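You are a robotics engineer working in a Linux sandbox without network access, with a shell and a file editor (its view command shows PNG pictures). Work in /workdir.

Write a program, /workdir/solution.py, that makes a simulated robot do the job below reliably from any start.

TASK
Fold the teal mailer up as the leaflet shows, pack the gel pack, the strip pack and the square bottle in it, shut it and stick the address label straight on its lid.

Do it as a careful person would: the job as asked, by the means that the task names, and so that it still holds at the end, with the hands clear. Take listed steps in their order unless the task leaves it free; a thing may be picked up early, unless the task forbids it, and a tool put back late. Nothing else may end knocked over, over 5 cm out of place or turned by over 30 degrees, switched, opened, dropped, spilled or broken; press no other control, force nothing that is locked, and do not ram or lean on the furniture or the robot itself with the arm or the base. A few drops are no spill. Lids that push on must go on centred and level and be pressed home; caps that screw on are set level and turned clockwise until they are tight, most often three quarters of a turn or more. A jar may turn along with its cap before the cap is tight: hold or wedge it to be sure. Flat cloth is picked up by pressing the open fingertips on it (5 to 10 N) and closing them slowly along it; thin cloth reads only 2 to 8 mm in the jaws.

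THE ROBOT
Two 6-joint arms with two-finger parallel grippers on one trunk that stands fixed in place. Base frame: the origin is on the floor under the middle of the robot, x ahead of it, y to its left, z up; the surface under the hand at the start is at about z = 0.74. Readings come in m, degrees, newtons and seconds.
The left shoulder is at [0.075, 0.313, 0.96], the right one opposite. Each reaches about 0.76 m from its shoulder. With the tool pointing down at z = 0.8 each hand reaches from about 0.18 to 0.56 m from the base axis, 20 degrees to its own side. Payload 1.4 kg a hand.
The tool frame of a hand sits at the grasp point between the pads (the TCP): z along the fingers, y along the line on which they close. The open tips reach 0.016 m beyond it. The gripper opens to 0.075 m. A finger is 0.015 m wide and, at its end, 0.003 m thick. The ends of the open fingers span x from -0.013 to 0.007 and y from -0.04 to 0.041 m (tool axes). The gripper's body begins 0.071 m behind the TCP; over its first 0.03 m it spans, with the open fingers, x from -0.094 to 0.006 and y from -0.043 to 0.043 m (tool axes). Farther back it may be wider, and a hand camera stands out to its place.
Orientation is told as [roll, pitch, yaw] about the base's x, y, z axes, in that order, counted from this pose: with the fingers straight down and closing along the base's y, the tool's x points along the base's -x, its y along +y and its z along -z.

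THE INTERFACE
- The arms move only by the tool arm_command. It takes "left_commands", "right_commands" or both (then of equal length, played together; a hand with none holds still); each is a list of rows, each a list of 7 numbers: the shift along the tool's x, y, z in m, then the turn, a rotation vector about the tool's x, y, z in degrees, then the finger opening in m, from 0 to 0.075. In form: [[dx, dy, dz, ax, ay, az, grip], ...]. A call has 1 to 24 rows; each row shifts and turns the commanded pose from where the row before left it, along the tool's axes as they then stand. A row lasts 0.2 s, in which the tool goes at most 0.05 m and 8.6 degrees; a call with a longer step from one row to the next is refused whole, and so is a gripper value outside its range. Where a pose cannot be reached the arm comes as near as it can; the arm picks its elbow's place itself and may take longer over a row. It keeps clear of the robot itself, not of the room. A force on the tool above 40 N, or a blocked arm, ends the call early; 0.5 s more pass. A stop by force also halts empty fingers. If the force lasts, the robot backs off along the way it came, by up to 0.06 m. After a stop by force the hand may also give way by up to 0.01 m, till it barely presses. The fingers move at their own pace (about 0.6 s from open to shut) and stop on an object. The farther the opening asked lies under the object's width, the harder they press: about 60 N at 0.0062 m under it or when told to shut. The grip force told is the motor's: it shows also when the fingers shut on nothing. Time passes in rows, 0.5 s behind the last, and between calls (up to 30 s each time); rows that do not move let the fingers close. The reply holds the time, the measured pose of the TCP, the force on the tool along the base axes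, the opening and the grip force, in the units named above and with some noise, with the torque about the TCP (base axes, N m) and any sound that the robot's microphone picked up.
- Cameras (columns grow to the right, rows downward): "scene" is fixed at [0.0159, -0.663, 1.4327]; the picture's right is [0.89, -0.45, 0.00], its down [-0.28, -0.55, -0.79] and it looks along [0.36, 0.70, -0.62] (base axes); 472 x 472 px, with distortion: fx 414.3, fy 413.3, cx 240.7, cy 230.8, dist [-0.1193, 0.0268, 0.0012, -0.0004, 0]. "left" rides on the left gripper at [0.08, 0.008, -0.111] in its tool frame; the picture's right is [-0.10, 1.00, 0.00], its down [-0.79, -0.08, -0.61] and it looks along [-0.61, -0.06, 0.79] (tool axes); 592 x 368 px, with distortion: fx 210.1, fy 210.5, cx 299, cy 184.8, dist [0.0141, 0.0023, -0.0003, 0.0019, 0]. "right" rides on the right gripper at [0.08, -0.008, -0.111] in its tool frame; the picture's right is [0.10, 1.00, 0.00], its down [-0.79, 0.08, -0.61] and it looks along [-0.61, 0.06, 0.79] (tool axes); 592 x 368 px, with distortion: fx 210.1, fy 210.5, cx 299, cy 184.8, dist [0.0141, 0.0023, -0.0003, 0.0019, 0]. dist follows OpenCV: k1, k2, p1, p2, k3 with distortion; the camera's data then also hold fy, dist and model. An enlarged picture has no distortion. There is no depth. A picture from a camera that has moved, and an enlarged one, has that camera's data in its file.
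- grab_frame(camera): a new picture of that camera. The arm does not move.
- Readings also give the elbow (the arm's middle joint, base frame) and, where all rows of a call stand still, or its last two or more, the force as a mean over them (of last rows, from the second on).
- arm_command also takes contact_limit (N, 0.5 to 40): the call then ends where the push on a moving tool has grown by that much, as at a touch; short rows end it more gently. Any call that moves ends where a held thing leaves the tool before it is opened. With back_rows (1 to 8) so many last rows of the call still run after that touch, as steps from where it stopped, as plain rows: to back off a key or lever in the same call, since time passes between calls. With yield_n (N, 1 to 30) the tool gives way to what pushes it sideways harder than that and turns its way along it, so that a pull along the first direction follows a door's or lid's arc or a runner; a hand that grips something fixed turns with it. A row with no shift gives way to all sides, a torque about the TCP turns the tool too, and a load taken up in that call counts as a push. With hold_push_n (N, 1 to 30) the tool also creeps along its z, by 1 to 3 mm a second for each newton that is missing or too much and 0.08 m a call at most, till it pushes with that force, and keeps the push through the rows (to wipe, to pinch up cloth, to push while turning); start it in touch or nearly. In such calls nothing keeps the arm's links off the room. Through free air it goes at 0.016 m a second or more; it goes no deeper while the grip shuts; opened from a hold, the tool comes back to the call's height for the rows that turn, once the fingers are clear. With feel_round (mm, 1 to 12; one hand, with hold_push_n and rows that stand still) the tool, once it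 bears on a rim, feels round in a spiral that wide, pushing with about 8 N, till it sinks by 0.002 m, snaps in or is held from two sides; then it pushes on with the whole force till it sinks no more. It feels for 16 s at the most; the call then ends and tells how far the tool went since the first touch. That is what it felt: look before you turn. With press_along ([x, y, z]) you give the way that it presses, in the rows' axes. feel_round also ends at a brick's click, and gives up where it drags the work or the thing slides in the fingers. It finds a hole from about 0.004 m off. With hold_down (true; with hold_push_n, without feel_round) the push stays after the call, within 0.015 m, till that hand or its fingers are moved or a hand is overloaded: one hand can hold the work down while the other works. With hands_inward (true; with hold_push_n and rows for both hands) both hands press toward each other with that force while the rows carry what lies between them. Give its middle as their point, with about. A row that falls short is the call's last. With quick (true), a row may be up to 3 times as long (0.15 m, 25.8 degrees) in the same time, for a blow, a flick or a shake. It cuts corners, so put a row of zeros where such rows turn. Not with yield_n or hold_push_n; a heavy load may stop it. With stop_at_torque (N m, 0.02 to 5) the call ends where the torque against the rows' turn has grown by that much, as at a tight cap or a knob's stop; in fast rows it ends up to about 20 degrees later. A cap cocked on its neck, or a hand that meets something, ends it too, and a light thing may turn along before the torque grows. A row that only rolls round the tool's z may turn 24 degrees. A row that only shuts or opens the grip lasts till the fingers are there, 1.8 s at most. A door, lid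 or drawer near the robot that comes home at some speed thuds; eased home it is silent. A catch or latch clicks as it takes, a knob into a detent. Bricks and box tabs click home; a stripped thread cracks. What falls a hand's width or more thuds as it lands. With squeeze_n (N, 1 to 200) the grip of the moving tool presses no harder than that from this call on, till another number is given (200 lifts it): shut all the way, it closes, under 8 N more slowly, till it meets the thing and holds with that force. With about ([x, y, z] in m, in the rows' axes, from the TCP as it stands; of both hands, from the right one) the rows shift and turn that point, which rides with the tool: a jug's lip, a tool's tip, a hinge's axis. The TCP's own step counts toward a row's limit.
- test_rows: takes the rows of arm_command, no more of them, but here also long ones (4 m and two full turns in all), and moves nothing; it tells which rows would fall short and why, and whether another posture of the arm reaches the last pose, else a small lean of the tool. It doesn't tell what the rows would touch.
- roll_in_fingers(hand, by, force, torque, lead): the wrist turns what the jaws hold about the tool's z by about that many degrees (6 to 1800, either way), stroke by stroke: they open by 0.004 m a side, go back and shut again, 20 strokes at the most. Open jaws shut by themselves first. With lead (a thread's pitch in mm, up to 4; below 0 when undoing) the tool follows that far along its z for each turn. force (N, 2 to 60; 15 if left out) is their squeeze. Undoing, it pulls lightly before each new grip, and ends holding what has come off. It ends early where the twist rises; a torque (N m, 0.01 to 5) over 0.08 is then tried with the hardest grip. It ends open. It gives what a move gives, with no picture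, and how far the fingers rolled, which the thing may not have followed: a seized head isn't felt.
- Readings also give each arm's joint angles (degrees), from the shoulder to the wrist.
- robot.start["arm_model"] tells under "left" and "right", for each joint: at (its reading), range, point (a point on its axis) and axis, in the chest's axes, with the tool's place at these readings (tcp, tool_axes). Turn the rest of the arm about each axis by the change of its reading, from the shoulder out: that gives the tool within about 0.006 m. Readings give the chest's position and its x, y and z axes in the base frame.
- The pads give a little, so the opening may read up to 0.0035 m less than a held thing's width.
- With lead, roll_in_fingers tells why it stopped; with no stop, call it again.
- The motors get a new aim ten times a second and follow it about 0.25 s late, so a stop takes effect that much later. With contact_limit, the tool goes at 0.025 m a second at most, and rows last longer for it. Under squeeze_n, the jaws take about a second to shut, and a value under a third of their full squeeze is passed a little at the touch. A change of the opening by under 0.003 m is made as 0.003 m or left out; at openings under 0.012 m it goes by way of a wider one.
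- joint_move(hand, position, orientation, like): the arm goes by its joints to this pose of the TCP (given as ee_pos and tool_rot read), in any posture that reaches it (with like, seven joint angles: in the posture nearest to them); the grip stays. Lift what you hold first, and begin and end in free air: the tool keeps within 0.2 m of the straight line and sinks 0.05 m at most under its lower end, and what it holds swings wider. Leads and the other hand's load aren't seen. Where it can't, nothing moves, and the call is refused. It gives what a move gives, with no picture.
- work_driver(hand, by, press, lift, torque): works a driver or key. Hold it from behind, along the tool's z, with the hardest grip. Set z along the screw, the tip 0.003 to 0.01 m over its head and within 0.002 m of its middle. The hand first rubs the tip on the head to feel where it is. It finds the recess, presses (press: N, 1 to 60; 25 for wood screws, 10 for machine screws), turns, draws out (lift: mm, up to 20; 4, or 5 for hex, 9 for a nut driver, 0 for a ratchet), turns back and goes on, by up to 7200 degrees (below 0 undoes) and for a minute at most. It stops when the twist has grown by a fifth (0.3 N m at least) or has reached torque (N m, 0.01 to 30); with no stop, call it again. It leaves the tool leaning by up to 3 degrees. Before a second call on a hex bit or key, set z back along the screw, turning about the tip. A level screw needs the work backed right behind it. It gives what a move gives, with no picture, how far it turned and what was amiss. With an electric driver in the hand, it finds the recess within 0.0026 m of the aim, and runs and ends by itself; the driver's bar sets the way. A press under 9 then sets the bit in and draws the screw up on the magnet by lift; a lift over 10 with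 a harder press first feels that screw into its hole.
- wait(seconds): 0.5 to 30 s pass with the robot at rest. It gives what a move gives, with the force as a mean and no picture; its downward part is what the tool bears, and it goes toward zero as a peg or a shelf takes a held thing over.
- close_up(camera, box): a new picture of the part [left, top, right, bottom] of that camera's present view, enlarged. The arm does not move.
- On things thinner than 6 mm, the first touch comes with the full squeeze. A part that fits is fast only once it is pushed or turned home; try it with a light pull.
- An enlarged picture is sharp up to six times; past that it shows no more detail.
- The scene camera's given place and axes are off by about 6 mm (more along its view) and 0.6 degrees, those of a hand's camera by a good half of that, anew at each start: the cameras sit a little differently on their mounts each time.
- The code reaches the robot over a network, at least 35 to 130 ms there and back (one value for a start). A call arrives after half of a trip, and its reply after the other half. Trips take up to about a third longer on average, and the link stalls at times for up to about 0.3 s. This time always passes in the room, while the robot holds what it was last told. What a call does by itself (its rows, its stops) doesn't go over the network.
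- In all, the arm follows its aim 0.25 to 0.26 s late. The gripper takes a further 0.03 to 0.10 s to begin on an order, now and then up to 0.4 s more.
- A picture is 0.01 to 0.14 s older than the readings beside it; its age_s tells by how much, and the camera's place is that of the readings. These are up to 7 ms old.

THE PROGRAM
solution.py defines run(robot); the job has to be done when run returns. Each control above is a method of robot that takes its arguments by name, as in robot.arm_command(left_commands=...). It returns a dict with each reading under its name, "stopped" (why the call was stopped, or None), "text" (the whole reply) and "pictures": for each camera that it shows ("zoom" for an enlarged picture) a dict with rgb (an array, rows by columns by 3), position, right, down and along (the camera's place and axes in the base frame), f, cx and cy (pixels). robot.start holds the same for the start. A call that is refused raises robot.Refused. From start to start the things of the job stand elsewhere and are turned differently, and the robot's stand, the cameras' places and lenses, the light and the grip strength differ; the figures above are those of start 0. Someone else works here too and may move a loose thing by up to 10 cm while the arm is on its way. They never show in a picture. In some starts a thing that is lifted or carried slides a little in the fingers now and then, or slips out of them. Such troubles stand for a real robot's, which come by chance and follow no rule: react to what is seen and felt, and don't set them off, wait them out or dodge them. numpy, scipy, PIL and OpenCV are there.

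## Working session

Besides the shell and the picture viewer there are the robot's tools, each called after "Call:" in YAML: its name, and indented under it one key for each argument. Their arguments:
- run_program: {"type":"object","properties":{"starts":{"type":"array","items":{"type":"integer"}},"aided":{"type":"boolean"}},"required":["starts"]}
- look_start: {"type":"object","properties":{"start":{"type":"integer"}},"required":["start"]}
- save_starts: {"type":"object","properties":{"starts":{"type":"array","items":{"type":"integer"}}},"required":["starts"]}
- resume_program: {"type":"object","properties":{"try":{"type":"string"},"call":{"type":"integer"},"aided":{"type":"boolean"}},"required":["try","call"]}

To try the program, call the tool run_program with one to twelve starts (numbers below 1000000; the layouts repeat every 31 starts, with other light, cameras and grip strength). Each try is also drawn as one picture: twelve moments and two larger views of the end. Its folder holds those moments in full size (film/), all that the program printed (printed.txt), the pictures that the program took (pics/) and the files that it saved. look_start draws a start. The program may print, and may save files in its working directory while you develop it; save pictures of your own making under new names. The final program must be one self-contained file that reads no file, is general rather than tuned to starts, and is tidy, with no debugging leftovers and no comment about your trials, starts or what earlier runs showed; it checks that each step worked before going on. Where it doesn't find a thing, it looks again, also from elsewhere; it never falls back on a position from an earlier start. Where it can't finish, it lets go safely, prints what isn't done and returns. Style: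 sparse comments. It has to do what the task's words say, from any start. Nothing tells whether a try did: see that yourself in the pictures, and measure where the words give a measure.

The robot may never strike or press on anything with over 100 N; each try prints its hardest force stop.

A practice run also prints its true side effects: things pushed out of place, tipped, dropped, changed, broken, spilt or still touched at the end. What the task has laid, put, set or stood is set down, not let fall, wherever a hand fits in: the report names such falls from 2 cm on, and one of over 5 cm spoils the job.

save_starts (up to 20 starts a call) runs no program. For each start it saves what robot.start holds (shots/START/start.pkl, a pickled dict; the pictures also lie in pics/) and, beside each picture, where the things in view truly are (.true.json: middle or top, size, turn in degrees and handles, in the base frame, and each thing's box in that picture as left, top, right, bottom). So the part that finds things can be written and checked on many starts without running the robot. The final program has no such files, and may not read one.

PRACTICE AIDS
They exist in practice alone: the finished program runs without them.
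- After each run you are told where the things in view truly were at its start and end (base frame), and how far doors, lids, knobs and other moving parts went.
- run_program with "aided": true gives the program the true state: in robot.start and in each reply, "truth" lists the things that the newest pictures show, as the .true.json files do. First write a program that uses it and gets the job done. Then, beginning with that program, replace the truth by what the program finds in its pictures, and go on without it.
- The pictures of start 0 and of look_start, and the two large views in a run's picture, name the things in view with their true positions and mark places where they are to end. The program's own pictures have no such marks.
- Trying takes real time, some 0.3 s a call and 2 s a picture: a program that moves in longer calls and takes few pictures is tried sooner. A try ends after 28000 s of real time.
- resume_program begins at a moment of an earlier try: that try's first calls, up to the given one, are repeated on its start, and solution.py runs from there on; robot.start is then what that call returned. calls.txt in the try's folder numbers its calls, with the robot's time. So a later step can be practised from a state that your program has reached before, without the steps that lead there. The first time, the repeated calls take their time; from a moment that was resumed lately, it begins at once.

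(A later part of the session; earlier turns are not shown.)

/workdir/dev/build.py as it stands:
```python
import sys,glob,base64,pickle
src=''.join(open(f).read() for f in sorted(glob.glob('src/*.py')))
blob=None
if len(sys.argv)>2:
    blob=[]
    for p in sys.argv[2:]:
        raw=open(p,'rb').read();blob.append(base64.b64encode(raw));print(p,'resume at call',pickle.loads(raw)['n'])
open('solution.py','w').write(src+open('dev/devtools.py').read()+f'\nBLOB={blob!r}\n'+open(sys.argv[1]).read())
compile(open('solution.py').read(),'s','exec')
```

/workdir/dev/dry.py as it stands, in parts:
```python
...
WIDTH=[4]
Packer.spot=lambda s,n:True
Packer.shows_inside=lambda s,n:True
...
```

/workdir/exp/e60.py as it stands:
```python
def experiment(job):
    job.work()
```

```bash
cd /workdir && cat src/f_fold.py
```

```text
# ---------------------------------------------------------------- folding

def family(name):
    """A panel and all that hangs on it."""
    return [name] + [n for child in CREASES if PANELS[child][0] == name for n in family(child)]


def side_parts(s):
    return family(('outer', s)) + [('front ear', s), ('back ear', s)]


class Pinch:
    """Where the fingertips hold a panel: this far along its crease and from it, slanting toward the crease's end."""

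    def __init__(self, name, flip, along, radius, slant):
        _, at, out, _ = PANELS[name]
        side = abs(np.cross(out, Z))
        z = -out * cos(slant) - side * sin(slant)
        self.name, self.flip, self.along, self.radius, self.slant = name, flip, along, radius, slant
        double = name[0] == 'outer'
        self.local = pose(at + side * along + out * radius + double * 3.3 * Z, np.c_[np.cross(flip * Z, z), flip * Z, z])
        self.touch = side_parts(name[1]) if double else family(name)

    def aim(self, place, folds, grip=0, press=0, back=0):
        T = backed(place @ frames(folds)[self.name] @ self.local, back)
        return Aim(T, grip, -Z * press, {**folds, 'place': place}, () if grip else self.touch)

    def seen(self, sight, T):
        """The pinch that a hand at T really has."""
        parent, at, out, _ = PANELS[self.name]
        side = abs(np.cross(out, Z))
        T = inv(sight.place @ frames(sight.folds)[parent]) @ T
        p = T[:3, 3] - at
        return Pinch(self.name, self.flip, p @ side, np.hypot(p @ out, p[2]), -np.degrees(np.arcsin(T[:3, 2] @ side)))


def tipped(place, angle):
    """The mailer tipped up about its front crease."""
    return place @ about(vec(0, -54, 0), X * angle)


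class Folder(Mover):
    EAR_STANCES = {-1: (28, 0, 160, 0, 150), 1: (38, 0, 180, 0, 145)}
    # The inner fingertip's x and z, the hand's roll and opening, and the folds of the outer wall and the rest.
    ROLL = np.array([(234, 12, 38, 0, 0, 0), (194, 11, 42, 0, 11, 12), (188, 30, 42, 0, 20, 16), (164, 50, 36, 0, 35, 25),
                     (130, 70, 32, 42, 58, 25), (98, 81, 29, 68, 88, 20), (73, 78, 26, 66, 90, 60),
                     (52, 68, 20, 62, 90, 85), (54, 48, 12, 55, 90, 110), (62, 30, 4, 44, 90, 135),
                     (70, 19, 0, 35, 90, 150), (87, 38, 0, 16, 90, 178)], float)
    ROLL_AGAIN = np.vstack([ROLL[:4], [(130, 84, 38, 75, 50, 115), (95, 84, 38, 75, 60, 115), (66, 82, 38, 62, 80, 115),
                                       (57, 76, 34, 53, 90, 115), (57, 50, 16, 46, 90, 120)], ROLL[9:]])
    grip, misfit = None, np.eye(4)

    def arm_at(self, s):
        return self.right if s > 0 else self.left

    def covering(self, shots):
        """The place, roughly, at which the mailer best covers the teal in the pictures."""
        place, folds = self.sight.place, self.sight.folds
        offset = climb(lambda d: sum(shot.overlap(place @ flat(*d * (6, 6, 3), 0), folds) for shot in shots), 3, (4, 2, 1))
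        return place @ flat(*offset * (6, 6, 3), 0)

    def look(self, *arms, moved=0):
        """Fits the mailer to new pictures; searches for it where it doesn't lie as expected."""
        sight, best = self.sight, (-1,)
        if moved:
            sight.expect_place(sight.place, moved)
        before = sight.x.copy(), sight.P.copy()
        for _ in range(3):
            shots = [sight.zoom('scene', np.vstack(list(self.card({}).values())), 8 + moved / 2)]
            shots += [sight.shoot(arm.name) for arm in arms]
            share = sight.fit(shots, [r for r in (30, 24, 18) if r < 2 * moved] + [14, 10, 6, 4, 3])
            best = max(best, (share, sight.x.copy(), sight.P.copy()), key=lambda fit: fit[0])
            place = self.covering(shots)
            change = inv(sight.place) @ place
            log('look', share, change[:2, 3], err(self))
            if np.linalg.norm([*change[:2, 3], 2 * bearing(change[:, 0])]) < (17.9 if share > 0.4 else 5):
                break
            sight.keep(*before)
            sight.expect_place(place, 12)
            moved = max(moved, 12)
        sight.keep(*best[1:])
        return best[0]

    def let_go(self, arm, width=36, back=45):
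        self.go(arm, Aim(arm.goal, arm.grip), Aim(arm.goal, width), rest=2)
        self.go(arm, in_reach(arm, backed(arm.goal, back)))

    def follow(self, arm, aim_at, stops, effort, most):
        """Goes through the stops against a crease, each time with as much more effort as the last step lacked.

        The aims' pushes are those for each newton of effort along the way.
        """
        for stop in stops:
            aim = aim_at(stop)
            ahead = unit((aim.T - aim_at(stop - 1).T)[:3, 3])
            aim.push *= effort
            self.go(arm, aim, speed=90)
            lag = (arm.goal - arm.at)[:3, 3] @ ahead
            effort = float(np.clip(effort + 0.9 * arm.stiffness(ahead) * lag, 0.5, most))
            if stop == stops[-1]: log('follow', stop, lag, effort, state(self, arm))
        return effort

    def steer(self, arm, aim_at, stops, effort, most, sure=True):
        """Goes through the stops against a crease, with as much push as it takes to get to each.

        The aims' pushes give the way in which the effort is expected.
        """
        aside = np.zeros(3)
        for stop in stops:
            for attempt in range(7):
                aim = aim_at(stop)
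                ahead = unit(aim.push)
                aim.push = ahead * effort + aside
                self.go(arm, aim, speed=70)
                lag = (aim_at(stop).T - arm.at)[:3, 3]
                more, behind = 0.8 * arm.push_for(lag), lag @ ahead
                effort = float(np.clip(effort + more @ ahead + 0.3 * attempt * (behind > 3), 0, most))
                aside += more - ahead * (more @ ahead)
                aside *= min(1, most / 2 / (np.linalg.norm(aside) + 1e-9))
                if behind < 3.5 and np.linalg.norm(lag - behind * ahead) < 4:
                    break
            log('steer', stop, attempt, self.sight.place[:3, :3].T @ lag, effort, self.sight.place[:3, :3].T @ aside)
            if behind > 7 and sure:
                raise Failure('a crease does not give')
            aside /= 2
        return effort

    def pry_pose(self, flip, x, pitch, roll, shift=0, rise=0):
        """Open fingers, one tip at the front wall's edge and one on the floor; a roll below 0 lifts the second."""
        R = turn(X * -roll) @ turn(Y * pitch) @ turn(Z * 90 * (1 - flip)) @ DOWN
        across = turn(X * -roll) @ Y * 37.5
        edge = vec(x, shift - 111.3, rise)
        return self.sight.place @ pose(edge + (across if roll < -2.3 else vec(0, 75, 3) - across), R)

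    def pry_front(self, clear=245):
        """Catches the front wall's edge with one fingertip and levers it up about the other, which holds the floor down.

        An edge that lies short of the clear distance from the robot is only pushed away.
        """
        def prying(side, flip, half, x, pitch, roll):
            stages = [((-8, -10), 2)] if cramped > 15 else [((0,), 20), ((roll,), 20)]
            return [{self.arm_at(side): Aim(self.pry_pose(flip, half * x, pitch, *where), 75, -Z * press, touch=family('front'))}
                    for where, press in [((-8, -10, 35), 0)] + stages]

        cramped = clear - apply(self.sight.place, Y * -111)[0]
        side, flip, half, x, pitch, most = self.plan(prying, (45, 0, 28), (22, 22, 8), SIGNS[3], strict=cramped <= 15)
        arm = self.arm_at(side)

        def at(*where):
            return self.pry_pose(flip, half * x, pitch, *where)

        def pressing(roll, grip, drive=6, press=25, share=1.0):
            T = about(apply(level, Y * flip * 37.5), self.way(-X) * (roll + 2.3)) @ level
            return Aim(T, grip, self.way((0, drive, -press)), twist=np.cross(T[:3, 1] * flip * 39, -Z * press * share))

        def gone():
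            return (arm.at - at(-8))[:3, 3] @ self.way(Y)

        self.travel(arm, Aim(at(-8, -10, 35), 75), rest=1)
        self.look(arm, moved=6)
        self.go(arm, at(-8, -10, 10), Aim(at(-8, -10), 75, -Z * 2), Aim(at(-8, 7), 75, self.way((0, 1, -2))), speed=30, rest=1)
        for height in (1, 2.2):
            # A tip that sticks on the table, or catches on its edge, is eased back and brought up to the card in the air.
            if gone() < -2:
                log('stalled', gone(), (arm.at - at(-8))[2, 3])
                self.go(arm, Aim(at(-8, gone() - 2), 75, -Z * 2), at(-8, -14, 8), at(-8, -12, height), at(-8, 8, height),
                        speed=30, rest=1)
                log('level', gone(), (arm.at - at(-8))[2, 3])
        if cramped > 15:
            self.go(arm, Aim(at(-8, cramped + 10), 75, self.way((0, 1, -2))), at(-8, cramped, 40), speed=40)
            self.sight.expect_place(self.sight.place @ pose(Y * (cramped + 8)), 1)
            return self.look(arm, moved=16)
        shift = gone()
        log('edge met', 0, 0, shift)
        self.go(arm, Aim(at(-2.3, shift), 75, self.way((0, 1.5, -16))), speed=30, rest=2)
        level, reached = arm.at, 0
        self.go(arm, pressing(-2.3, 75, share=0.9), rest=1)
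        self.go(arm, pressing(-2.3, 0, share=0.9), rest=3, squeeze_n=11)
        for roll, press in ((3, 25), (8, 24), (14, 22), (20, 22), (most, 22)):
            if self.go(arm, pressing(roll, 0, press=press), spin=20, again=0)['stopped'] or arm.width < 50:
                break
            reached = roll
        log('pry', reached, arm.width)
        self.go(arm, Aim(pressing(reached, 0).T, 75, -Z * 12), rest=3, squeeze_n=200)
        self.go(arm, pressing(reached, 0).T, at(0, -5, 45))
        front = self.sight.folds['front']
        self.sight.expect('front', max(front, 0.5 * (front + 1.2 * reached - 8)), 5)
        self.sight.expect_place(self.sight.place @ pose(Y * max(0, shift)), 1)
        self.look(arm, moved=8)

    def front_aims(self, flip, along, slant):
        """Steep open fingers come down before the raised front wall, move on till its edge touches them, and shut."""
        place, front = self.sight.place, self.sight.folds['front']
        steep = max(front, min(front + 35, 65))
        depth = min(27, (57.3 * sin(front) - 5 * cos(steep) - 6 * abs(sin(slant))) / sin(steep))
        pinch = Pinch('front', flip, along, 57.3 - depth, slant)
        shut = shifted(pinch.aim(place, {'front': steep}).T,
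                       57.3 * self.way((0, cos(steep) - cos(front), sin(front) - sin(steep))))
        wide = shifted(shut, 17 * self.way((0, sin(steep), cos(steep))))
        before = shifted(wide, self.way(-Y) * 12)
        return pinch, steep, [Aim(T, grip, touch=family('front')) for T, grip in (
            (backed(before, 45), 38), (before, 38), (shifted(wide, self.way(Y) * 3), 38), (shut, 0))]

    def take_front(self, arm, *stance):
        pinch, steep, aims = self.front_aims(*stance)
        self.travel(arm, aims[0])
        self.go(arm, *aims[1:], speed=50, rest=3)
        self.go(arm, pinch.aim(self.sight.place, {'front': steep}, press=6), speed=50, rest=2)
        log('front taken', steep, pinch.radius, arm.width)
        if not 1 < arm.width < 4.5:
            self.let_go(arm)
            return None
        return pinch, steep

    def carrying(self, pinch, there, angles, press, count):
        """Aims that slide the mailer to a place while the front wall's fold goes from one angle to another."""
        return [pinch.aim(blend(self.sight.place, there, t), {'front': np.interp(t, (0, 1), angles)}, press=press)
                for t in np.linspace(0, 1, count)]

    def cranking(self, flip, along, slant, *there):
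        pinch = Pinch('front', flip, along, 33, slant)
        aims = [pinch.aim(flat(*there), {'front': front}, press=press) for front, press in ((60, 0), (100, 8), (156, 16))]
        aims[-1].T = shifted(aims[-1].T, Z * 12)
        return [{self.left: aim} for aim in aims]

    def bring_front(self, goal):
        """Takes the front wall with either hand, bends it up and slides the mailer toward this place."""
        def bringing(side, flip, half, along, slant, *there):
            pinch, steep, aims = self.front_aims(flip, half * along, slant)
            aims = aims[:3:2] + self.carrying(pinch, flat(*there), (steep, 90), 7, 4) + [pinch.aim(flat(*there), {'front': 62})]
            return [{self.arm_at(side): aim} for aim in aims]

        side, flip, half, along, slant, *there = self.plan(bringing, (42, 0, *goal), (20, 25, 60, 120, 70), SIGNS[3], 4)
        arm, there = self.arm_at(side), flat(*there)
        taken = self.take_front(arm, flip, half * along, slant)
        if taken:
            pinch, steep = taken
            self.go(arm, *self.carrying(pinch, there, (steep, 90), 7, 9), speed=100, rest=1)
            self.go(arm, *[pinch.aim(there, {'front': a}, press=4) for a in (75, 62)])
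            self.let_go(arm)
            self.sight.expect_place(there, 6)
            self.sight.expect('front', 50, 8)
        self.park(arm)
        self.look(self.left, self.right, moved=14)

    def crank_front(self):
        """Folds the front wall so far over that it springs back to upright."""
        arm = self.left

        def cranking(flip, along, slant, *there):
            taking = [{arm: aim} for aim in self.front_aims(flip, along, slant)[2][:3:2]]
            return taking + self.cranking(flip, along, slant, *there)

        start = self.sight.place
        flip, along, slant, *there = self.plan(cranking, (-38, -8, *start[:2, 3], bearing(start[:, 0])), (18, 15, 50, 60, 25),
                                               SIGNS[1], 4)
        taken, there = self.take_front(arm, flip, along, slant), flat(*there)
        if taken:
            pinch, steep = taken
            self.go(arm, *self.carrying(pinch, there, (steep, 70), 3, 4), rest=1)
            self.sight.expect_place(there, 6)
            over = [pinch.aim(there, {'front': a}, press=8 + max(0, a - 110) / 5) for a in np.linspace(80, 156, 9)]
            self.go(arm, *over, rest=1)
            snap(self, 'over', arm=arm)
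            self.robot.wait(seconds=30)
            self.go(arm, *[pinch.aim(there, {'front': a}, press=(a - 80) / 6) for a in range(145, 84, -10)])
            self.let_go(arm)
            self.sight.expect('front', 85, 8)
            for s in (1, -1):
                self.sight.expect(('front ear', s), -28, 8)
        self.park(arm)
        self.look(self.left, self.right, moved=8)

    def fold_front(self):
        goal = self.plan(self.cranking, (-38, -8, max(self.edge + 80, 400), -40, -45), (18, 15, 80, 100, 35), SIGNS[1])[3:]
        for attempt in itertools.count():
            place, front = self.sight.place, self.sight.folds['front']
            if front > 75:
                return
            if attempt > 30:
                raise Failure('the front wall does not stay up')
            try:
                if front < np.interp(attempt, (6, 18), (18, 12)):
                    self.pry_front()
                elif front < 38 or np.linalg.norm(place[:2, 3] - goal[:2]) > 50 or abs(wrap(bearing(place[:, 0]) - goal[2])) > 20:
< truncated lines 286-395 >
...e Failure('the back wall does not stay up')

    def holding(self, place, press=12, lift=0, back=90):
        """The hand that holds the lid or a finished side wall presses the mailer on the table."""
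        folds = {'back': back, 'lid': 0} if self.grip.name == 'lid' else {self.grip.name: 90}
        aim = self.grip.aim(shifted(place @ self.misfit, Z * lift), folds)
        aim.push, aim.holds_on = -press * place[:3, :3] @ (0, cos(back), sin(back)), True
        return aim

    def has_hold(self, holder):
        return holder.width > (0.9 if self.grip.name == 'lid' else 5)

    def regain(self, holder):
        """Takes the mailer anew if it has slipped out of the fingers; tells whether it had."""
        for attempt in range(4):
            if self.has_hold(holder):
                return attempt > 0
            log('lost', holder.width, err(self))
            self.go(holder, Aim(holder.at, 0), in_reach(holder, backed(holder.at, 85)), speed=80, rest=1)
            if self.grip.name == 'lid':
                self.sight.expect('back', 80, 12)
                self.sight.expect('lid', 0, 5)
            self.look(self.left, self.right, moved=16)
            snap(self, 'lost', ('scene', holder.name), arm=holder)
            if self.grip.name == 'lid':
                before, there = (self.grip.aim(self.sight.place, self.sight.folds, 50, back=back) for back in (85, 0))
                self.travel(holder, before, there)
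                self.go(holder, Aim(there.T, 0), rest=3)
                self.misfit = np.eye(4)
                self.go(holder, self.holding(self.sight.place), speed=80)
            else:
                self.take_side(self.grip.name[1])
            snap(self, 'regained', ('scene',), arm=holder)
        raise Failure('the mailer cannot be taken again')

    def ear_aim(self, place, s, t, angle, lean, yaw, toward, last_yaw, last_toward):
        wall, share = 'back' if t > 0 else 'front', np.clip(angle / 160, 0, 1)
        spoke, ahead = (vec(cos(a), -t * sin(a), 0) for a in (angle, angle + 90))
        leaning = about(vec(0, t * 54, HALF), X * t * (self.sight.folds[wall] - 90))
        p = vec(95, t * 54, 22) + (36 + max(0, -angle) / 4) * spoke - 7 * ahead
        p[1] = apply(leaning, p)[1]
        T = place @ sided(s, hand(p, yaw + share * (last_yaw - yaw), lean, toward + share * (last_toward - toward)))
        name = wall + ' ear', s
        return Aim(T, 0, place[:3, :3] @ (ahead * (s, 1, 1)), {name: max(-28, angle)}, (name, wall) if angle > -40 else ())

    def ear_scenes(self, place, s, t, *stance):
        aims = [self.ear_aim(place, s, t, angle, *stance) for angle in (-52, 30, 100, 155)]
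        return [{self.arm_at(s): aim} for aim in [Aim(backed(aims[0].T, 45), 0, folds=aims[0].folds)] + aims]

    def fold_ear(self, s, t, leaning):
        """Sweeps an ear inward with the shut fingers; they jam if the mailer gives way, and then begin again."""
        arm, name = self.arm_at(s), ('back ear' if t > 0 else 'front ear', s)

        def sweeping(*stance):
            return self.ear_scenes(self.sight.place, s, t, *stance)

        def aim_at(angle):
            return self.ear_aim(self.sight.place, s, t, angle, *stance)

        for _ in range(4):
            stance = self.plan(sweeping, self.EAR_STANCES[t], (14, 40, 40, 40, 40))
            above, behind = (scene[arm] for scene in sweeping(*stance)[:2])
            self.travel(arm, above, Aim(behind.T, 0))
            self.follow(arm, aim_at, (-10, 25, 60, 95, 125, 150, 150), 1, 5)
            jammed = arm.lag > 14
            self.robot.wait(seconds=5)
            back = [aim_at(angle).T for angle in (125, 95, 65, 30)[:3 + jammed]]
            self.go(arm, *back, backed(back[-1], 50))
            self.sight.expect(name, *(50, 20) if jammed else (85, 10))
            keep_shots(self, 'ear', [self.sight.shoot(arm.name)]); log('ear', s, t, ang(name))
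            if not jammed:
                return
            self.steady(self.arm_at(-s), leaning, 3)
        raise Failure('an ear does not fold in')

    def right_front(self, s):
        """Pushes the front wall upright, so that its ear lies low enough for the side wall to close over it."""
        arm, place = self.arm_at(s), self.sight.place

        def pushing(x, yaw, lean, toward):
            return [{arm: Aim(place @ sided(s, hand((x, y, z), yaw, lean, toward)), 0, self.way((0, push, 0)), touch=touch)}
                    for y, z, push, touch in ((-80, 85, 0, ()), (-80, 38, 0, ()), (-57, 38, 2, ('front', ('front ear', s))))]

        above, before, pushed = (scene[arm] for scene in self.plan_scenes(pushing, (70, 0, 15, 130), (20, 40, 15, 50)))
        self.travel(arm, above, before)
        self.go(arm, pushed, speed=60, rest=3)
        self.go(arm, before, above)
        self.sight.expect('front', 90, 4)

    def side_aim(self, place, s, stage, y, pitch, table=ROLL):
        x, z, roll, grip, outer, rest = (np.interp(stage, 10 * np.arange(len(table)), column) for column in table.T)
        R = turn(Y * roll) @ turn(X * pitch * min(1, stage / 40)) @ turn(Z * 90) @ DOWN
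        T = place @ sided(s, pose(vec(x, y, z) + turn(Y * roll) @ X * grip / 2, R))
        push = vec(-s, 0, 0) if stage < 65 else vec(-s / 2, 0, -1) if stage < 75 else -Z
        return Aim(T, grip, place[:3, :3] @ push, {('outer', s): outer, ('top', s): rest / 2, ('inner', s): rest / 2},
                   side_parts(s))

    def side_scenes(self, place, s, *stance):
        return [{self.arm_at(s): self.side_aim(place, s, stage, *stance)} for stage in (0, 40, 70, 110)]

    def raise_strip(self, s, stance):
        """One hand lifts the mailer and sets its side strip down on the other's fingers, which raise it."""
        arm, holder, by_lid = self.arm_at(s), self.arm_at(-s), self.grip.name == 'lid'

        def aim_at(stage):
            return self.side_aim(self.sight.place, s, stage, *stance)

        for lift in (55, 60, 70, 85):
            place = self.sight.place
            self.travel(arm, Aim(shifted(aim_at(0).T, Z * 30), 0), aim_at(0).T)
            self.go(holder, self.holding(place @ about(X * -98 * s, Y * -6 * s * by_lid), 0, lift + 15 * by_lid), rest=1)
            if self.has_hold(holder):
                self.go(arm, aim_at(10).T, speed=80)
            snap(self, 'lifted', (arm.name,), arm=arm)
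            if not self.has_hold(holder):
                self.go(arm, aim_at(0).T, shifted(aim_at(0).T, Z * 70))
                self.regain(holder)
                self.carry(holder, place, rounds=3)
                continue
            self.go(holder, self.holding(place, 0), self.holding(place))
            for name, angle in aim_at(10).folds.items():
                self.sight.expect(name, angle, 4)
            self.steady(holder)
            snap(self, 'under', (arm.name,), arm=arm)
            effort = self.follow(arm, aim_at, (20, 30, 40), 1.5, 8)
            shot = self.sight.shoot(arm.name)
            lying, raised = (shot.overlap(self.sight.place, {**self.sight.folds, **aim_at(stage).folds}) for stage in (0, 40))
            log('strip', lying, raised, ang(('outer', s)))
            if raised > lying:
                return effort
            self.go(arm, aim_at(30).T, Aim(shifted(aim_at(0).T, Z * 40), 0))
            for name in aim_at(0).folds:
                self.sight.expect(name, 0, 2)
            self.steady(holder)
        raise Failure('a side strip does not come up')

    def roll_side(self, s):
        arm, place, table = self.arm_at(s), self.sight.place, self.ROLL

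        def rolling(*stance):
            return self.side_scenes(place, s, *stance)

        def aim_at(stage):
            return self.side_aim(self.sight.place, s, stage, *stance, table)

        stance = self.plan(rolling, (0, 30), (12, 15))
        effort = self.raise_strip(s, stance)
        for _ in range(3):
            effort = self.steer(arm, aim_at, (50, 60, 70), effort, 10, sure=False)
            if arm.lag < 9:
                self.follow(arm, aim_at, (80, 90, 100), min(effort, 4), 4)
            snap(self, 'rolled', (arm.name,), arm=arm)
            if arm.lag < 12 and self.latch_side(arm, s, stance[1]):
                return
            table, effort = self.ROLL_AGAIN, 2
            self.go(arm, Aim(arm.at, 50), Aim(shifted(arm.at, Z * (TABLE + 95 - arm.at[2, 3])), 50), squeeze_n=200)
            self.go(arm, Aim(shifted(aim_at(40).T, Z * 45), 75), Aim(aim_at(40).T, 75))
            for name in aim_at(40).folds:
                self.sight.expect(name, 50, 12)
            self.steady(self.arm_at(-s))
        raise Failure('a side wall does not click home')

    def straddling(self, s, pitch, grip, roll=0, press=0, z=13):
        """The fingers astride a side wall; rolled about its top, the inner tip pushes the inner wall outward."""
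        upright = pose((99.8 - min(grip, 24) / 2, 0, z), turn(X * pitch) @ turn(Z * 90) @ DOWN)
        T = self.sight.place @ sided(s, about(vec(99.8, 0, 59.5), Y * -roll) @ upright)
        return Aim(T, grip, -Z * press, {('outer', s): 90, ('top', s): 82, ('inner', s): 98}, side_parts(s))

    def latch_side(self, arm, s, pitch):
        """Eases the inner wall's tabs over the floor, so slowly that they drop into their slots, and presses them home."""
        clicks = self.body.clicks
        self.go(arm, self.straddling(s, pitch, 35, z=15))
        self.go(arm, *[self.straddling(s, pitch, grip, press=-3) for grip in (31, 27, 23, 19, 14)], rest=2)
        tab(self, arm, s, 'narrow')
        for roll, press in ((13, 3), (15, 5), (17, 3), (15, 8)):
            self.go(arm, self.straddling(s, pitch, 14, 7), spin=8)
            self.go(arm, self.straddling(s, pitch, 14, roll, press), spin=2.2, rest=2)
            tab(self, arm, s, f'roll{roll}')
            self.go(arm, self.straddling(s, pitch, 14, roll / 2, 7), self.straddling(s, pitch, 14), spin=4)
            tab(self, arm, s, 'back')
            if self.body.clicks > clicks:
                break
        self.go(arm, Aim(arm.at, 36), rest=1)
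        x = abs(apply(inv(self.sight.place), arm.at[:3, 3])[0]) - 2
        top = self.sight.place @ sided(s, pose((x, 0, 62), turn(X * pitch) @ turn(Z * 90) @ DOWN))
        self.go(arm, Aim(shifted(top, Z * 20), 36), Aim(shifted(top, Z * 20), 0), rest=3)
        self.go(arm, shifted(top, Z * 5), top, speed=25)
        for push in (5, 10, 15):
            if arm.at[2, 3] > TABLE + 50:
                self.go(arm, Aim(top, 0, -Z * push), rest=2)
        self.go(arm, top, shifted(top, Z * 20))
        tab(self, arm, s, 'pressed')
        return self.body.clicks > clicks

    def take_side(self, s):
        arm, place = self.arm_at(s), self.sight.place

        def taking(along, slant):
            pinch = Pinch(('outer', s), 1, along, 32, slant)
            return [{arm: pinch.aim(place, {('outer', s): 90}, 36, back=back)} for back in (45, 0)]

        along, slant = self.plan(taking, (-5, -25), (15, 20))
        self.travel(arm, *[scene[arm] for scene in taking(along, slant)])
        self.grip, self.misfit = Pinch(('outer', s), 1, along, 32, slant), np.eye(4)
        self.go(arm, self.holding(place, 0), self.holding(place, 0), rest=2)
        self.go(arm, self.holding(place))
        snap(self, 'taken', (arm.name,), arm=arm)

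    def carry(self, holder, place, back=90, rounds=1):
        for _ in range(3):
            start = self.sight.place
            change = inv(start) @ place
            if np.linalg.norm(change[:2, 3]) > 8 or abs(bearing(change[:, 0])) > 3:
                self.go(holder, *[self.holding(blend(start, place, t), 0, 6) for t in np.linspace(0, 1, 6)], rest=1)
                self.go(holder, self.holding(place, 2), self.holding(place))
                self.sight.expect_place(place, 8)
            if not self.regain(holder):
                break
        self.steady(holder, back, rounds)

    def steady(self, holder, back=90, rounds=5):
        """Looks how the held mailer stands, and takes the kink out of back wall and lid."""
        by_lid, kink = self.grip.name == 'lid', 5
        for left in range(rounds, 0, -1):
            self.regain(holder)
            held = self.sight.place @ self.misfit
            self.go(holder, self.holding(self.sight.place, back=back), rest=1)
            self.sight.expect('back', back - np.clip(kink / 2, -3, 10) * by_lid, 7 if by_lid else 2)
            self.sight.expect('lid', 4, 7)
            self.look(self.other(holder), moved=7)
            self.misfit = inv(self.sight.place) @ held
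            if not by_lid:
                return
            # The lid is not always in view; the hand that holds it tells its place too.
            felt = (inv(self.sight.place) @ holder.at - self.grip.aim(np.eye(4), {'back': back, 'lid': 0}).T)[1, 3]
            kink = 0.7 * felt + 0.3 * 58 * (cos(self.sight.folds['back']) - cos(back))
            log('kink', felt, kink, ang('back'))
            self.sight.expect('back', back - kink, 3)
            if -4 < kink < 2.5 or left == 1:
                return
            self.misfit = self.misfit @ pose(-Y * np.clip(kink, -10, 15))

    def fold_side(self, s):
        arm, holder = self.arm_at(s), self.arm_at(-s)
        leaning = 80 if self.grip.name == 'lid' else 90

        def tucking(*there):
            return [{**scene, holder: self.holding(flat(*there), back=leaning)} for t in (-1, 1)
                    for scene in self.ear_scenes(flat(*there), s, t, *self.EAR_STANCES[t])[1::3]]

        def rolling(pitch, *there):
            return [{**scene, holder: self.holding(flat(*there))} for scene in self.side_scenes(flat(*there), s, 0, pitch)[::3]]

        there = self.plan(tucking, (max(self.edge + 85, 360), -10 * s, -90 + 15 * s), (50, 140, 25))
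        self.carry(holder, flat(*there), leaning, 3)
        self.fold_ear(s, -1, leaning)
        self.steady(holder, leaning, 3)
        self.fold_ear(s, 1, leaning)
        self.steady(holder, rounds=2)
        self.right_front(s)
        save(self, f'ears{s}')
        there = self.plan(rolling, (30, *there), (15, 60, 160, 25))[1:]
        if np.linalg.norm(there[:2] - self.sight.place[:2, 3]) > 25:
            self.park(arm)
        self.carry(holder, flat(*there), rounds=3)
        self.roll_side(s)
        for name in side_parts(s):
            self.sight.expect(name, 90, 1)
        self.sight.expect('front', 88, 2)

    def fold_sides(self):
        self.fold_side(1)
        self.take_side(1)
        self.let_go(self.left, 40, 85)
        self.park(self.left)
        save(self, 'right')
        self.fold_side(-1)
        self.sight.expect('front', 90, 1)
        self.park(self.left)

    def set_tray(self, place):
        """The right hand, which holds a side wall, sets the mailer in a place and leaves it."""
        self.carry(self.right, place)
        self.let_go(self.right, 30, 50)
        self.park(self.right)
        self.look(self.left, self.right, moved=6)
```

```bash
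cd /workdir && sed -n 280,400p src/f_fold.py
```

```text
            if attempt > 30:
                raise Failure('the front wall does not stay up')
            try:
                if front < np.interp(attempt, (6, 18), (18, 12)):
                    self.pry_front()
                elif front < 38 or np.linalg.norm(place[:2, 3] - goal[:2]) > 50 or abs(wrap(bearing(place[:, 0]) - goal[2])) > 20:
                    self.bring_front(goal)
                else:
                    self.crank_front()
            except NoRoom:
                self.pry_front(min(300, apply(place, Y * -111)[0] + 20))

    def lift_to_lid(self):
        """One hand lifts the mailer by its front wall, so that the other can take the lid; then it is set down tipped."""
        left, right, start, front = self.left, self.right, self.sight.place, self.sight.folds['front']

        def stages(flip, along, slant, lid_slant, *there):
            wall, lid, place = Pinch('front', flip, along, 30, slant), Pinch('lid', -1, -76, 28, lid_slant), flat(*there)
            raised = tipped(shifted(place, Z * 35), 22)
            return wall, lid, [
                {right: wall.aim(start, {'front': front}, 40)},
                {right: wall.aim(raised, {'front': 52}), left: lid.aim(raised, {'front': 52}, 60)},
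                {right: Aim(self.rest_pose(right), 0), left: lid.aim(place, {'back': 132, 'lid': -6}, press=10)},
                {left: lid.aim(raised, {'front': 52}, 60, back=85)}]

        def lifting(*values):
            return stages(*values)[2]

        values = self.plan(lifting, (45, 10, -62, *start[:2, 3], bearing(start[:, 0])), (30, 25, 12, 50, 60, 25), SIGNS[1])
        (wall, lid, scenes), place = stages(*values), flat(*values[-3:])
        raised = shifted(place, Z * 35)
        self.travel(right, wall.aim(start, {'front': front}, 40, back=50), scenes[0][right])
        self.go(right, wall.aim(start, {'front': front}), rest=3)
        self.go(right, wall.aim(shifted(start, Z * 15), {'front': 55}), wall.aim(raised, {'front': 45}),
                wall.aim(raised, {'front': 30}), rest=4, speed=100)
        self.sight.expect_place(place, 5)
        shots = [self.sight.zoom('scene', np.vstack(list(self.card(scenes[1][left].folds).values())), 30),
                 self.sight.shoot('left')]
        tilt = max(range(0, 46, 2), key=lambda t: sum(shot.overlap(tipped(raised, t), {'front': 30 + t}) for shot in shots))
        taking = lid.aim(tipped(raised, tilt), {}, 60)
        self.things['shown'] = np.vstack(list(self.card(taking.folds).values()))
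        self.travel(left, Aim(backed(taking.T, 85), 60))
        del self.things['shown']
        for short in (0, 6, 12):
            self.go(left, Aim(backed(taking.T, short), 60), Aim(backed(taking.T, short), 0), rest=3, speed=100)
            log('lid taken', tilt, short, left.width, right.width)
            if left.width < 4.5:
                break
        if 1 < left.width < 4.5:
            self.grip = Pinch('lid', -1, lid.along - short, 32, lid.slant)
            self.body.move({right: [wall.aim(tipped(place, 16), {'front': front})],
                            left: [backed(lid.aim(tipped(place, 16), {}).T, short)]}, speed=80, rest=1)
        else:
            self.let_go(left, 60, 85)
            self.go(right, wall.aim(place, {'front': front}), speed=80, rest=1)
        self.let_go(right)

    def crank_back(self, back):
        """The right hand pins the floor while the left, which holds the lid, raises the back wall and folds it over."""
        left, right, place = self.left, self.right, self.sight.place

        def pinning(side, x, y, yaw, lean, toward):
            pin = Aim(place @ hand((x, y, 3), side + yaw, lean, toward), 0, -Z * 15)
            return [{right: pin, left: self.grip.aim(place, {'back': angle, 'lid': 0})} for angle in (45, 97)]

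        def folding(angle, steep=False):
            aim = self.grip.aim(place, {'back': angle, 'lid': np.clip((70 - angle) / 4, -8, 0)})
            slope = min(180, angle + 70) if steep else angle
            aim.push = self.way((0, -sin(slope), cos(slope))) / cos(slope - angle)
            return aim

        pin = self.plan_scenes(pinning, (40, 10, 0, 28, 90), (30, 15, 30, 8, 40), ((0,), (180,)))[0][right]
        self.travel(right, Aim(backed(pin.T, 60), 0))
        lying = self.grip.aim(place @ pose(Y * (8 if back < 45 else 0)), {'back': back, 'lid': 0})
        self.body.move({right: [Aim(shifted(pin.T, Z * 20), 0), Aim(pin.T, 0, -Z * 4), pin], left: [left.goal, lying]}, speed=80)
        effort = self.follow(left, folding, (max(back, 58),), 2, 9)
        self.sight.expect('back', max(back, 58) - 10, 8)
        self.sight.expect('lid', 10, 7)
        self.look(right, moved=12)
        place, self.grip = self.sight.place, self.grip.seen(self.sight, left.at)
        log('pinch', self.grip.along, self.grip.radius, self.grip.slant)
        effort = self.follow(left, folding, (76, 88, 95), effort, 9)
        self.follow(left, lambda angle: folding(angle, True), (95,), effort, 6)
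        snap(self, 'held', ('scene',), arm=left)
        self.sight.expect('back', 92, 5)
        self.go(right, Aim(right.goal, 0), backed(right.goal, 70))
        self.park(right)
        most = max(angle for angle in range(110, 142, 2) if angle == 110 or left.room(folding(angle).T) > 2)
        self.follow(left, lambda angle: folding(angle, True), [*np.linspace(107, most, 4), most], effort, 7)
        snap(self, 'over', ('scene',), arm=left)
        self.robot.wait(seconds=20)
        self.go(left, *[self.grip.aim(place, {'back': angle}, press=8) for angle in range(most - 10, 94, -10)],
                self.grip.aim(place, {'back': 90}, press=8), rest=1)
        self.sight.expect('back', 85, 7)
        self.sight.expect('lid', 4, 7)
        self.look(right, moved=12)
        self.grip = self.grip.seen(self.sight, left.at)
        log('pinch', self.grip.along, self.grip.radius, self.grip.slant)

    def fold_back(self):
        for _ in range(3):
            self.lift_to_lid()
            if self.grip and self.has_hold(self.left):
                break
            self.grip = None
            self.park(self.left)
            self.park(self.right)
            self.look(self.left, self.right, moved=14)
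        else:
            raise Failure('the lid cannot be taken')
        for back in (40, 80, 80):
            self.crank_back(back)
            if self.sight.folds['back'] > 80 and self.sight.folds['lid'] < 11:
                return
        if self.sight.folds['back'] < 70:
            raise Failure('the back wall does not stay up')

    def holding(self, place, press=12, lift=0, back=90):
        """The hand that holds the lid or a finished side wall presses the mailer on the table."""
        folds = {'back': back, 'lid': 0} if self.grip.name == 'lid' else {self.grip.name: 90}
        aim = self.grip.aim(shifted(place @ self.misfit, Z * lift), folds)
```

```bash
cd /workdir && sed -i 's/^Packer.spot=lambda s,n:True/Packer.spot=lambda s,n:True\nFolder.has_hold=lambda s,h:True/' dev/dry.py && time python3 dev/dry.py exp/e60.py 3 2>&1 | tail -15
```

```text
hover [ 46.  -44.9  80.8  45.7  35.7  36.4 -46.7  35.3  35.5 -46.  -42.6  85.3] [0.  0.5 2.9] [ 33. -31.   0.] 
plan viewing [ 20.   0. 170.  90.  22.] [ 28. 205. 217.  50.  50.  23.] 0.0 
plan viewing [-90.  10. 150.  70.  25.] [ 33. 183. 201.  50.  50.  50.] 0.0 
hover [ 50.9 -32.   55.4  46.2  48.5  11.  -46.2  43.5  11.  -41.  -34.3  60.7] [ 0.  0. -0.] [ 33. -31.   0.] 
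plan viewing [ 20.   0. 170.  90.  22.] [ 28. 205. 217.  50.  50.  50.] 0.0 
plan viewing [-90.  10. 150.  70.  25.] [ 33. 183. 201.  50.  50.  50.] 0.0 
miss [0. 0. 0.] 0.0 
plan pinning [ 9.  8. 50. 22. 12.] [ 46.  94. 137.  50.  50.  21.] 0.0 
plan stroking [86. 18. 78. 31.  6.] [ 43.  87. 104.  50.  50.  19.] 0.0 
plan viewing [ 20.   0. 170.  90.  22.] [ 28. 205. 217.  50.  50.  50.] 0.0 
plan viewing [-90.  10. 150.  70.  25.] [ 33. 183. 201.  50.  50.  50.] 0.0 
miss [0. 0. 0.] 0.0 
done [0. 0.] 0.0 
The mailer is folded, packed, shut and labelled.
robot time 793 cpu 28.2
real	0m28.904s
user	0m28.442s
sys	0m0.200s
```

```bash
cd /workdir && python3 dev/build.py exp/e81.py && ls -la solution.py
```

```text
-rw-r--r-- 1 agent agent 151289 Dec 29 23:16 solution.py
```

Call:
run_program:
  starts: [200,201,202,203,204,205,206,207,1025,1031,1017,1024]
  aided: true

```text
start 200: the program ran to its end; ended at 1110 s after 702 calls; force stops 0; side effects: none; picture: runs/150_start200/film.png
truly, at the start (base frame, m): teal mailer middle [0.434, -0.061, 0.741], turned -91.0 degrees; gel pack middle [0.461, 0.218, 0.748], turned -11.0 degrees; teal mailer inside top [0.438, -0.061, 0.743], turned -91.0 degrees; strip pack middle [0.7, 0.185, 0.748], turned -162.0 degrees; square bottle middle [0.574, 0.184, 0.755], turned 133.0 degrees; address label middle [0.658, -0.382, 0.815], turned -76.0 degrees; teal mailer left inner wall middle [0.437, 0.131, 0.741], turned to 0.0 degrees (shut 90.0, open 0.0); teal mailer left wall top middle [0.437, 0.099, 0.741], turned to 0.0 degrees (shut 90.0, open 0.0); teal mailer left front ear middle [0.354, 0.06, 0.741], turned to -0.0 degrees (shut 90.0, open 0.0); teal mailer left outer wall middle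 [0.436, 0.067, 0.741], turned to -0.0 degrees (shut 90.0, open 0.0); teal mailer right front ear middle [0.35, -0.178, 0.741], turned to -0.0 degrees (shut 90.0, open 0.0); teal mailer front wall middle [0.351, -0.059, 0.741], turned to -0.0 degrees (shut 90.0, open 0.0); teal mailer left back ear middle [0.518, 0.056, 0.741], turned to 0.0 degrees (shut 90.0, open 0.0); teal mailer right outer wall middle [0.431, -0.188, 0.741], turned to -0.0 degrees (shut 90.0, open 0.0); teal mailer right wall top middle [0.431, -0.22, 0.741], turned to 0.0 degrees (shut 90.0, open 0.0); teal mailer right inner wall middle [0.43, -0.252, 0.741], turned to 0.0 degrees (shut 90.0, open 0.0)
truly, at the end (base frame, m): teal mailer middle [0.408, 0.0, 0.741], turned -84.0 degrees; address label middle [0.408, -0.02, 0.799], turned -83.0 degrees; teal mailer left wall top middle [0.397, 0.094, 0.8], turned to 89.3 degrees (shut 90.0, open 0.0); teal mailer right wall top middle [0.418, -0.095, 0.8], turned to 89.0 degrees (shut 90.0, open 0.0); teal mailer right front ear middle [0.388, -0.098, 0.769], turned to 89.5 degrees (shut 90.0, open 0.0); teal mailer left front ear middle [0.367, 0.091, 0.769], turned to 89.5 degrees (shut 90.0, open 0.0); teal mailer left outer wall middle [0.397, 0.097, 0.771], turned to 89.5 degrees (shut 90.0, open 0.0); teal mailer right outer wall middle [0.419, -0.098, 0.771], turned to 89.5 degrees (shut 90.0, open 0.0); teal mailer right inner wall middle [0.418, -0.091, 0.771], turned to 90.3 degrees (shut 90.0, open 0.0); teal mailer left inner wall middle [0.398, 0.09, 0.771], turned to 90.0 degrees (shut 90.0, open 0.0); teal mailer left lid wing middle [0.399, 0.081, 0.777], turned to 103.2 degrees (shut 90.0, open 0.0); teal mailer front wall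 middle [0.354, -0.006, 0.77], turned to 89.3 degrees (shut 90.0, open 0.0); teal mailer tuck flap middle [0.357, -0.006, 0.769], turned to 88.2 degrees (shut 90.0, open 0.0); teal mailer lid middle [0.408, 0.0, 0.797], turned to 91.4 degrees (shut 90.0, open 0.0); teal mailer back wall middle [0.461, 0.005, 0.771], turned to 91.2 degrees (shut 90.0, open 0.0); label feeder middle [0.694, -0.373, 0.777], turned -76.0 degrees
truly, parts that move: teal mailer left inner wall turns from 90 (shut) to 0 (open) degrees: 0 at the start, -0.1 to 100.4 on the way, 90 at the end; teal mailer left wall top turns from 90 (shut) to 0 (open) degrees: 0 at the start, -0.1 to 99.4 on the way, 89.3 at the end; teal mailer left front ear turns from 90 (shut) to 0 (open) degrees: -0 at the start, -49.1 to 154.5 on the way, 89.5 at the end; teal mailer left outer wall turns from 90 (shut) to 0 (open) degrees: -0 at the start, -0 to 90.5 on the way, 89.5 at the end; teal mailer right front ear turns from 90 (shut) to 0 (open) degrees: -0 at the start, -49.1 to 140.2 on the way, 89.5 at the end; teal mailer front wall turns from 90 (shut) to 0 (open) degrees: -0 at the start, -0 to 153.6 on the way, 89.3 at the end; teal mailer left back ear turns from 90 (shut) to 0 (open) degrees: 0 at the start, -0.3 to 145.3 on the way, 89.5 at the end; teal mailer right outer wall turns from 90 (shut) to 0 (open) degrees: -0 at the start, -0 to 90.5 on the way, 89.5 at the end
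The mailer is folded, packed, shut and labelled.

start 201: the program ran to its end; ended at 1014 s after 656 calls; force stops 0; side effects: none; picture: runs/150_start201/film.png
truly, at the start (base frame, m): teal mailer middle [0.474, 0.003, 0.741], turned -87.0 degrees; gel pack middle [0.664, 0.285, 0.748], turned 114.0 degrees; teal mailer inside top [0.478, 0.003, 0.743], turned -87.0 degrees; strip pack middle [0.473, 0.314, 0.748], turned -19.0 degrees; square bottle middle [0.421, 0.43, 0.755], turned -115.0 degrees; address label middle [0.517, -0.391, 0.815], turned -56.0 degrees; label feeder middle [0.548, -0.37, 0.777], turned -56.0 degrees; teal mailer right inner wall middle [0.483, -0.188, 0.741], turned to 0.0 degrees (shut 90.0, open 0.0); teal mailer right front ear middle [0.398, -0.119, 0.741], turned to -0.0 degrees (shut 90.0, open 0.0); teal mailer right wall top middle [0.481, -0.156, 0.741], turned to 0.0 degrees (shut 90.0, open 0.0); manifold lid middle [0.443, 0.774, 0.765], turned -90.0 degrees; teal mailer right outer wall middle [0.48, -0.124, 0.741], turned to -0.0 degrees (shut 90.0, open 0.0)
truly, at the end (base frame, m): teal mailer middle [0.418, -0.002, 0.741], turned -81.0 degrees; address label middle [0.419, -0.023, 0.799], turned -81.0 degrees; teal mailer right wall top middle [0.432, -0.096, 0.8], turned to 87.6 degrees (shut 90.0, open 0.0); teal mailer left wall top middle [0.403, 0.092, 0.8], turned to 85.0 degrees (shut 90.0, open 0.0); teal mailer right front ear middle [0.402, -0.101, 0.769], turned to 89.5 degrees (shut 90.0, open 0.0); teal mailer left front ear middle [0.373, 0.087, 0.769], turned to 89.5 degrees (shut 90.0, open 0.0); teal mailer right outer wall middle [0.433, -0.1, 0.771],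 turned to 89.5 degrees (shut 90.0, open 0.0); teal mailer left outer wall middle [0.403, 0.095, 0.771], turned to 89.5 degrees (shut 90.0, open 0.0); teal mailer right inner wall middle [0.432, -0.092, 0.771], turned to 91.7 degrees (shut 90.0, open 0.0); teal mailer left inner wall middle [0.404, 0.088, 0.772], turned to 94.2 degrees (shut 90.0, open 0.0); teal mailer left lid wing middle [0.406, 0.079, 0.777], turned to 103.2 degrees (shut 90.0, open 0.0); label feeder middle [0.548, -0.37, 0.777], turned -55.0 degrees; teal mailer front wall middle [0.364, -0.01, 0.77], turned to 89.4 degrees (shut 90.0, open 0.0); teal mailer tuck flap middle [0.367, -0.01, 0.769], turned to 88.1 degrees (shut 90.0, open 0.0); teal mailer lid middle [0.418, -0.002, 0.797], turned to 91.5 degrees (shut 90.0, open 0.0); teal mailer back wall middle [0.471, 0.006, 0.771], turned to 91.1 degrees (shut 90.0, open 0.0)
truly, parts that move: teal mailer right inner wall turns from 90 (shut) to 0 (open) degrees: 0 at the start, 0 to 99.6 on the way, 91.7 at the end; teal mailer right front ear turns from 90 (shut) to 0 (open) degrees: -0 at the start, -51.8 to 142.2 on the way, 89.5 at the end; teal mailer right wall top turns from 90 (shut) to 0 (open) degrees: 0 at the start, 0 to 99.2 on the way, 87.6 at the end; teal mailer right outer wall turns from 90 (shut) to 0 (open) degrees: -0 at the start, -0 to 90.5 on the way, 89.5 at the end; teal mailer left inner wall turns from 90 (shut) to 0 (open) degrees: 0 at the start, -0.3 to 102.7 on the way, 94.2 at the end; teal mailer left front ear turns from 90 (shut) to 0 (open) degrees: -0 at the start, -51.8 to 156.7 on the way, 89.5 at the end; teal mailer left wall top turns from 90 (shut) to 0 (open) degrees: 0 at the start, 0 to 99.5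 on the way, 85 at the end; teal mailer left outer wall turns from 90 (shut) to 0 (open) degrees: -0 at the start, -0 to 90.5 on the way, 89.5 at the end
The mailer is folded, packed, shut and labelled.

start 202: the program ran to its end; ended at 990 s after 647 calls; force stops 1, the hardest at 40 N; side effects: none; picture: runs/150_start202/film.png
truly, at the start (base frame, m): teal mailer middle [0.443, 0.061, 0.742], turned -116.0 degrees; gel pack middle [0.683, 0.265, 0.748], turned 118.0 degrees; teal mailer inside top [0.446, 0.059, 0.743], turned -116.0 degrees; strip pack middle [0.499, 0.352, 0.748], turned -129.0 degrees; square bottle middle [0.386, 0.303, 0.755], turned 155.0 degrees; address label middle [0.586, -0.373, 0.815], turned -72.0 degrees; teal mailer right inner wall middle [0.358, -0.111, 0.742], turned to -0.0 degrees (shut 90.0, open 0.0); teal mailer right wall top middle [0.372, -0.082, 0.742], turned to -0.0 degrees (shut 90.0, open 0.0); teal mailer right outer wall middle [0.386, -0.053, 0.742], turned to -0.0 degrees (shut 90.0, open 0.0); teal mailer right front ear middle [0.317, -0.009, 0.742], turned to -0.0 degrees (shut 90.0, open 0.0); teal mailer right back ear middle [0.463, -0.082, 0.742], turned to -0.0 degrees (shut 90.0, open 0.0); teal mailer left front ear middle [0.422, 0.203, 0.742], turned to -0.0 degrees (shut 90.0, open 0.0); teal mailer front wall middle [0.369, 0.098, 0.742], turned to -0.0 degrees (shut 90.0, open 0.0); teal mailer right lid wing middle [0.543, -0.109, 0.742], turned to -0.0 degrees (shut 90.0, open 0.0); teal mailer left outer wall middle [0.499, 0.175, 0.742], turned to -0.0 degrees (shut 90.0, open 0.0); teal mailer back wall middle [0.517, 0.024, 0.742], turned to -0.0 degrees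 (shut 90.0, open 0.0)
truly, at the end (base frame, m): teal mailer middle [0.396, -0.011, 0.741], turned -90.0 degrees; address label middle [0.396, -0.031, 0.799], turned -90.0 degrees; teal mailer right wall top middle [0.396, -0.106, 0.8], turned to 85.9 degrees (shut 90.0, open 0.0); teal mailer right front ear middle [0.365, -0.106, 0.769], turned to 89.5 degrees (shut 90.0, open 0.0); teal mailer left wall top middle [0.396, 0.084, 0.799], turned to 92.2 degrees (shut 90.0, open 0.0); teal mailer right outer wall middle [0.396, -0.109, 0.771], turned to 89.5 degrees (shut 90.0, open 0.0); teal mailer right inner wall middle [0.396, -0.102, 0.772], turned to 93.4 degrees (shut 90.0, open 0.0); teal mailer left front ear middle [0.366, 0.085, 0.769], turned to 89.5 degrees (shut 90.0, open 0.0); teal mailer left outer wall middle [0.396, 0.088, 0.771], turned to 89.5 degrees (shut 90.0, open 0.0); teal mailer left inner wall middle [0.396, 0.081, 0.771], turned to 87.1 degrees (shut 90.0, open 0.0); teal mailer left lid wing middle [0.397, 0.071, 0.777], turned to 103.3 degrees (shut 90.0, open 0.0); teal mailer lid middle [0.396, -0.011, 0.797], turned to 91.3 degrees (shut 90.0, open 0.0); teal mailer front wall middle [0.342, -0.011, 0.77], turned to 89.2 degrees (shut 90.0, open 0.0); teal mailer tuck flap middle [0.345, -0.011, 0.769], turned to 88.2 degrees (shut 90.0, open 0.0); teal mailer back wall middle [0.45, -0.011, 0.771], turned to 91.2 degrees (shut 90.0, open 0.0); label feeder middle [0.621, -0.361, 0.777], turned -72.0 degrees
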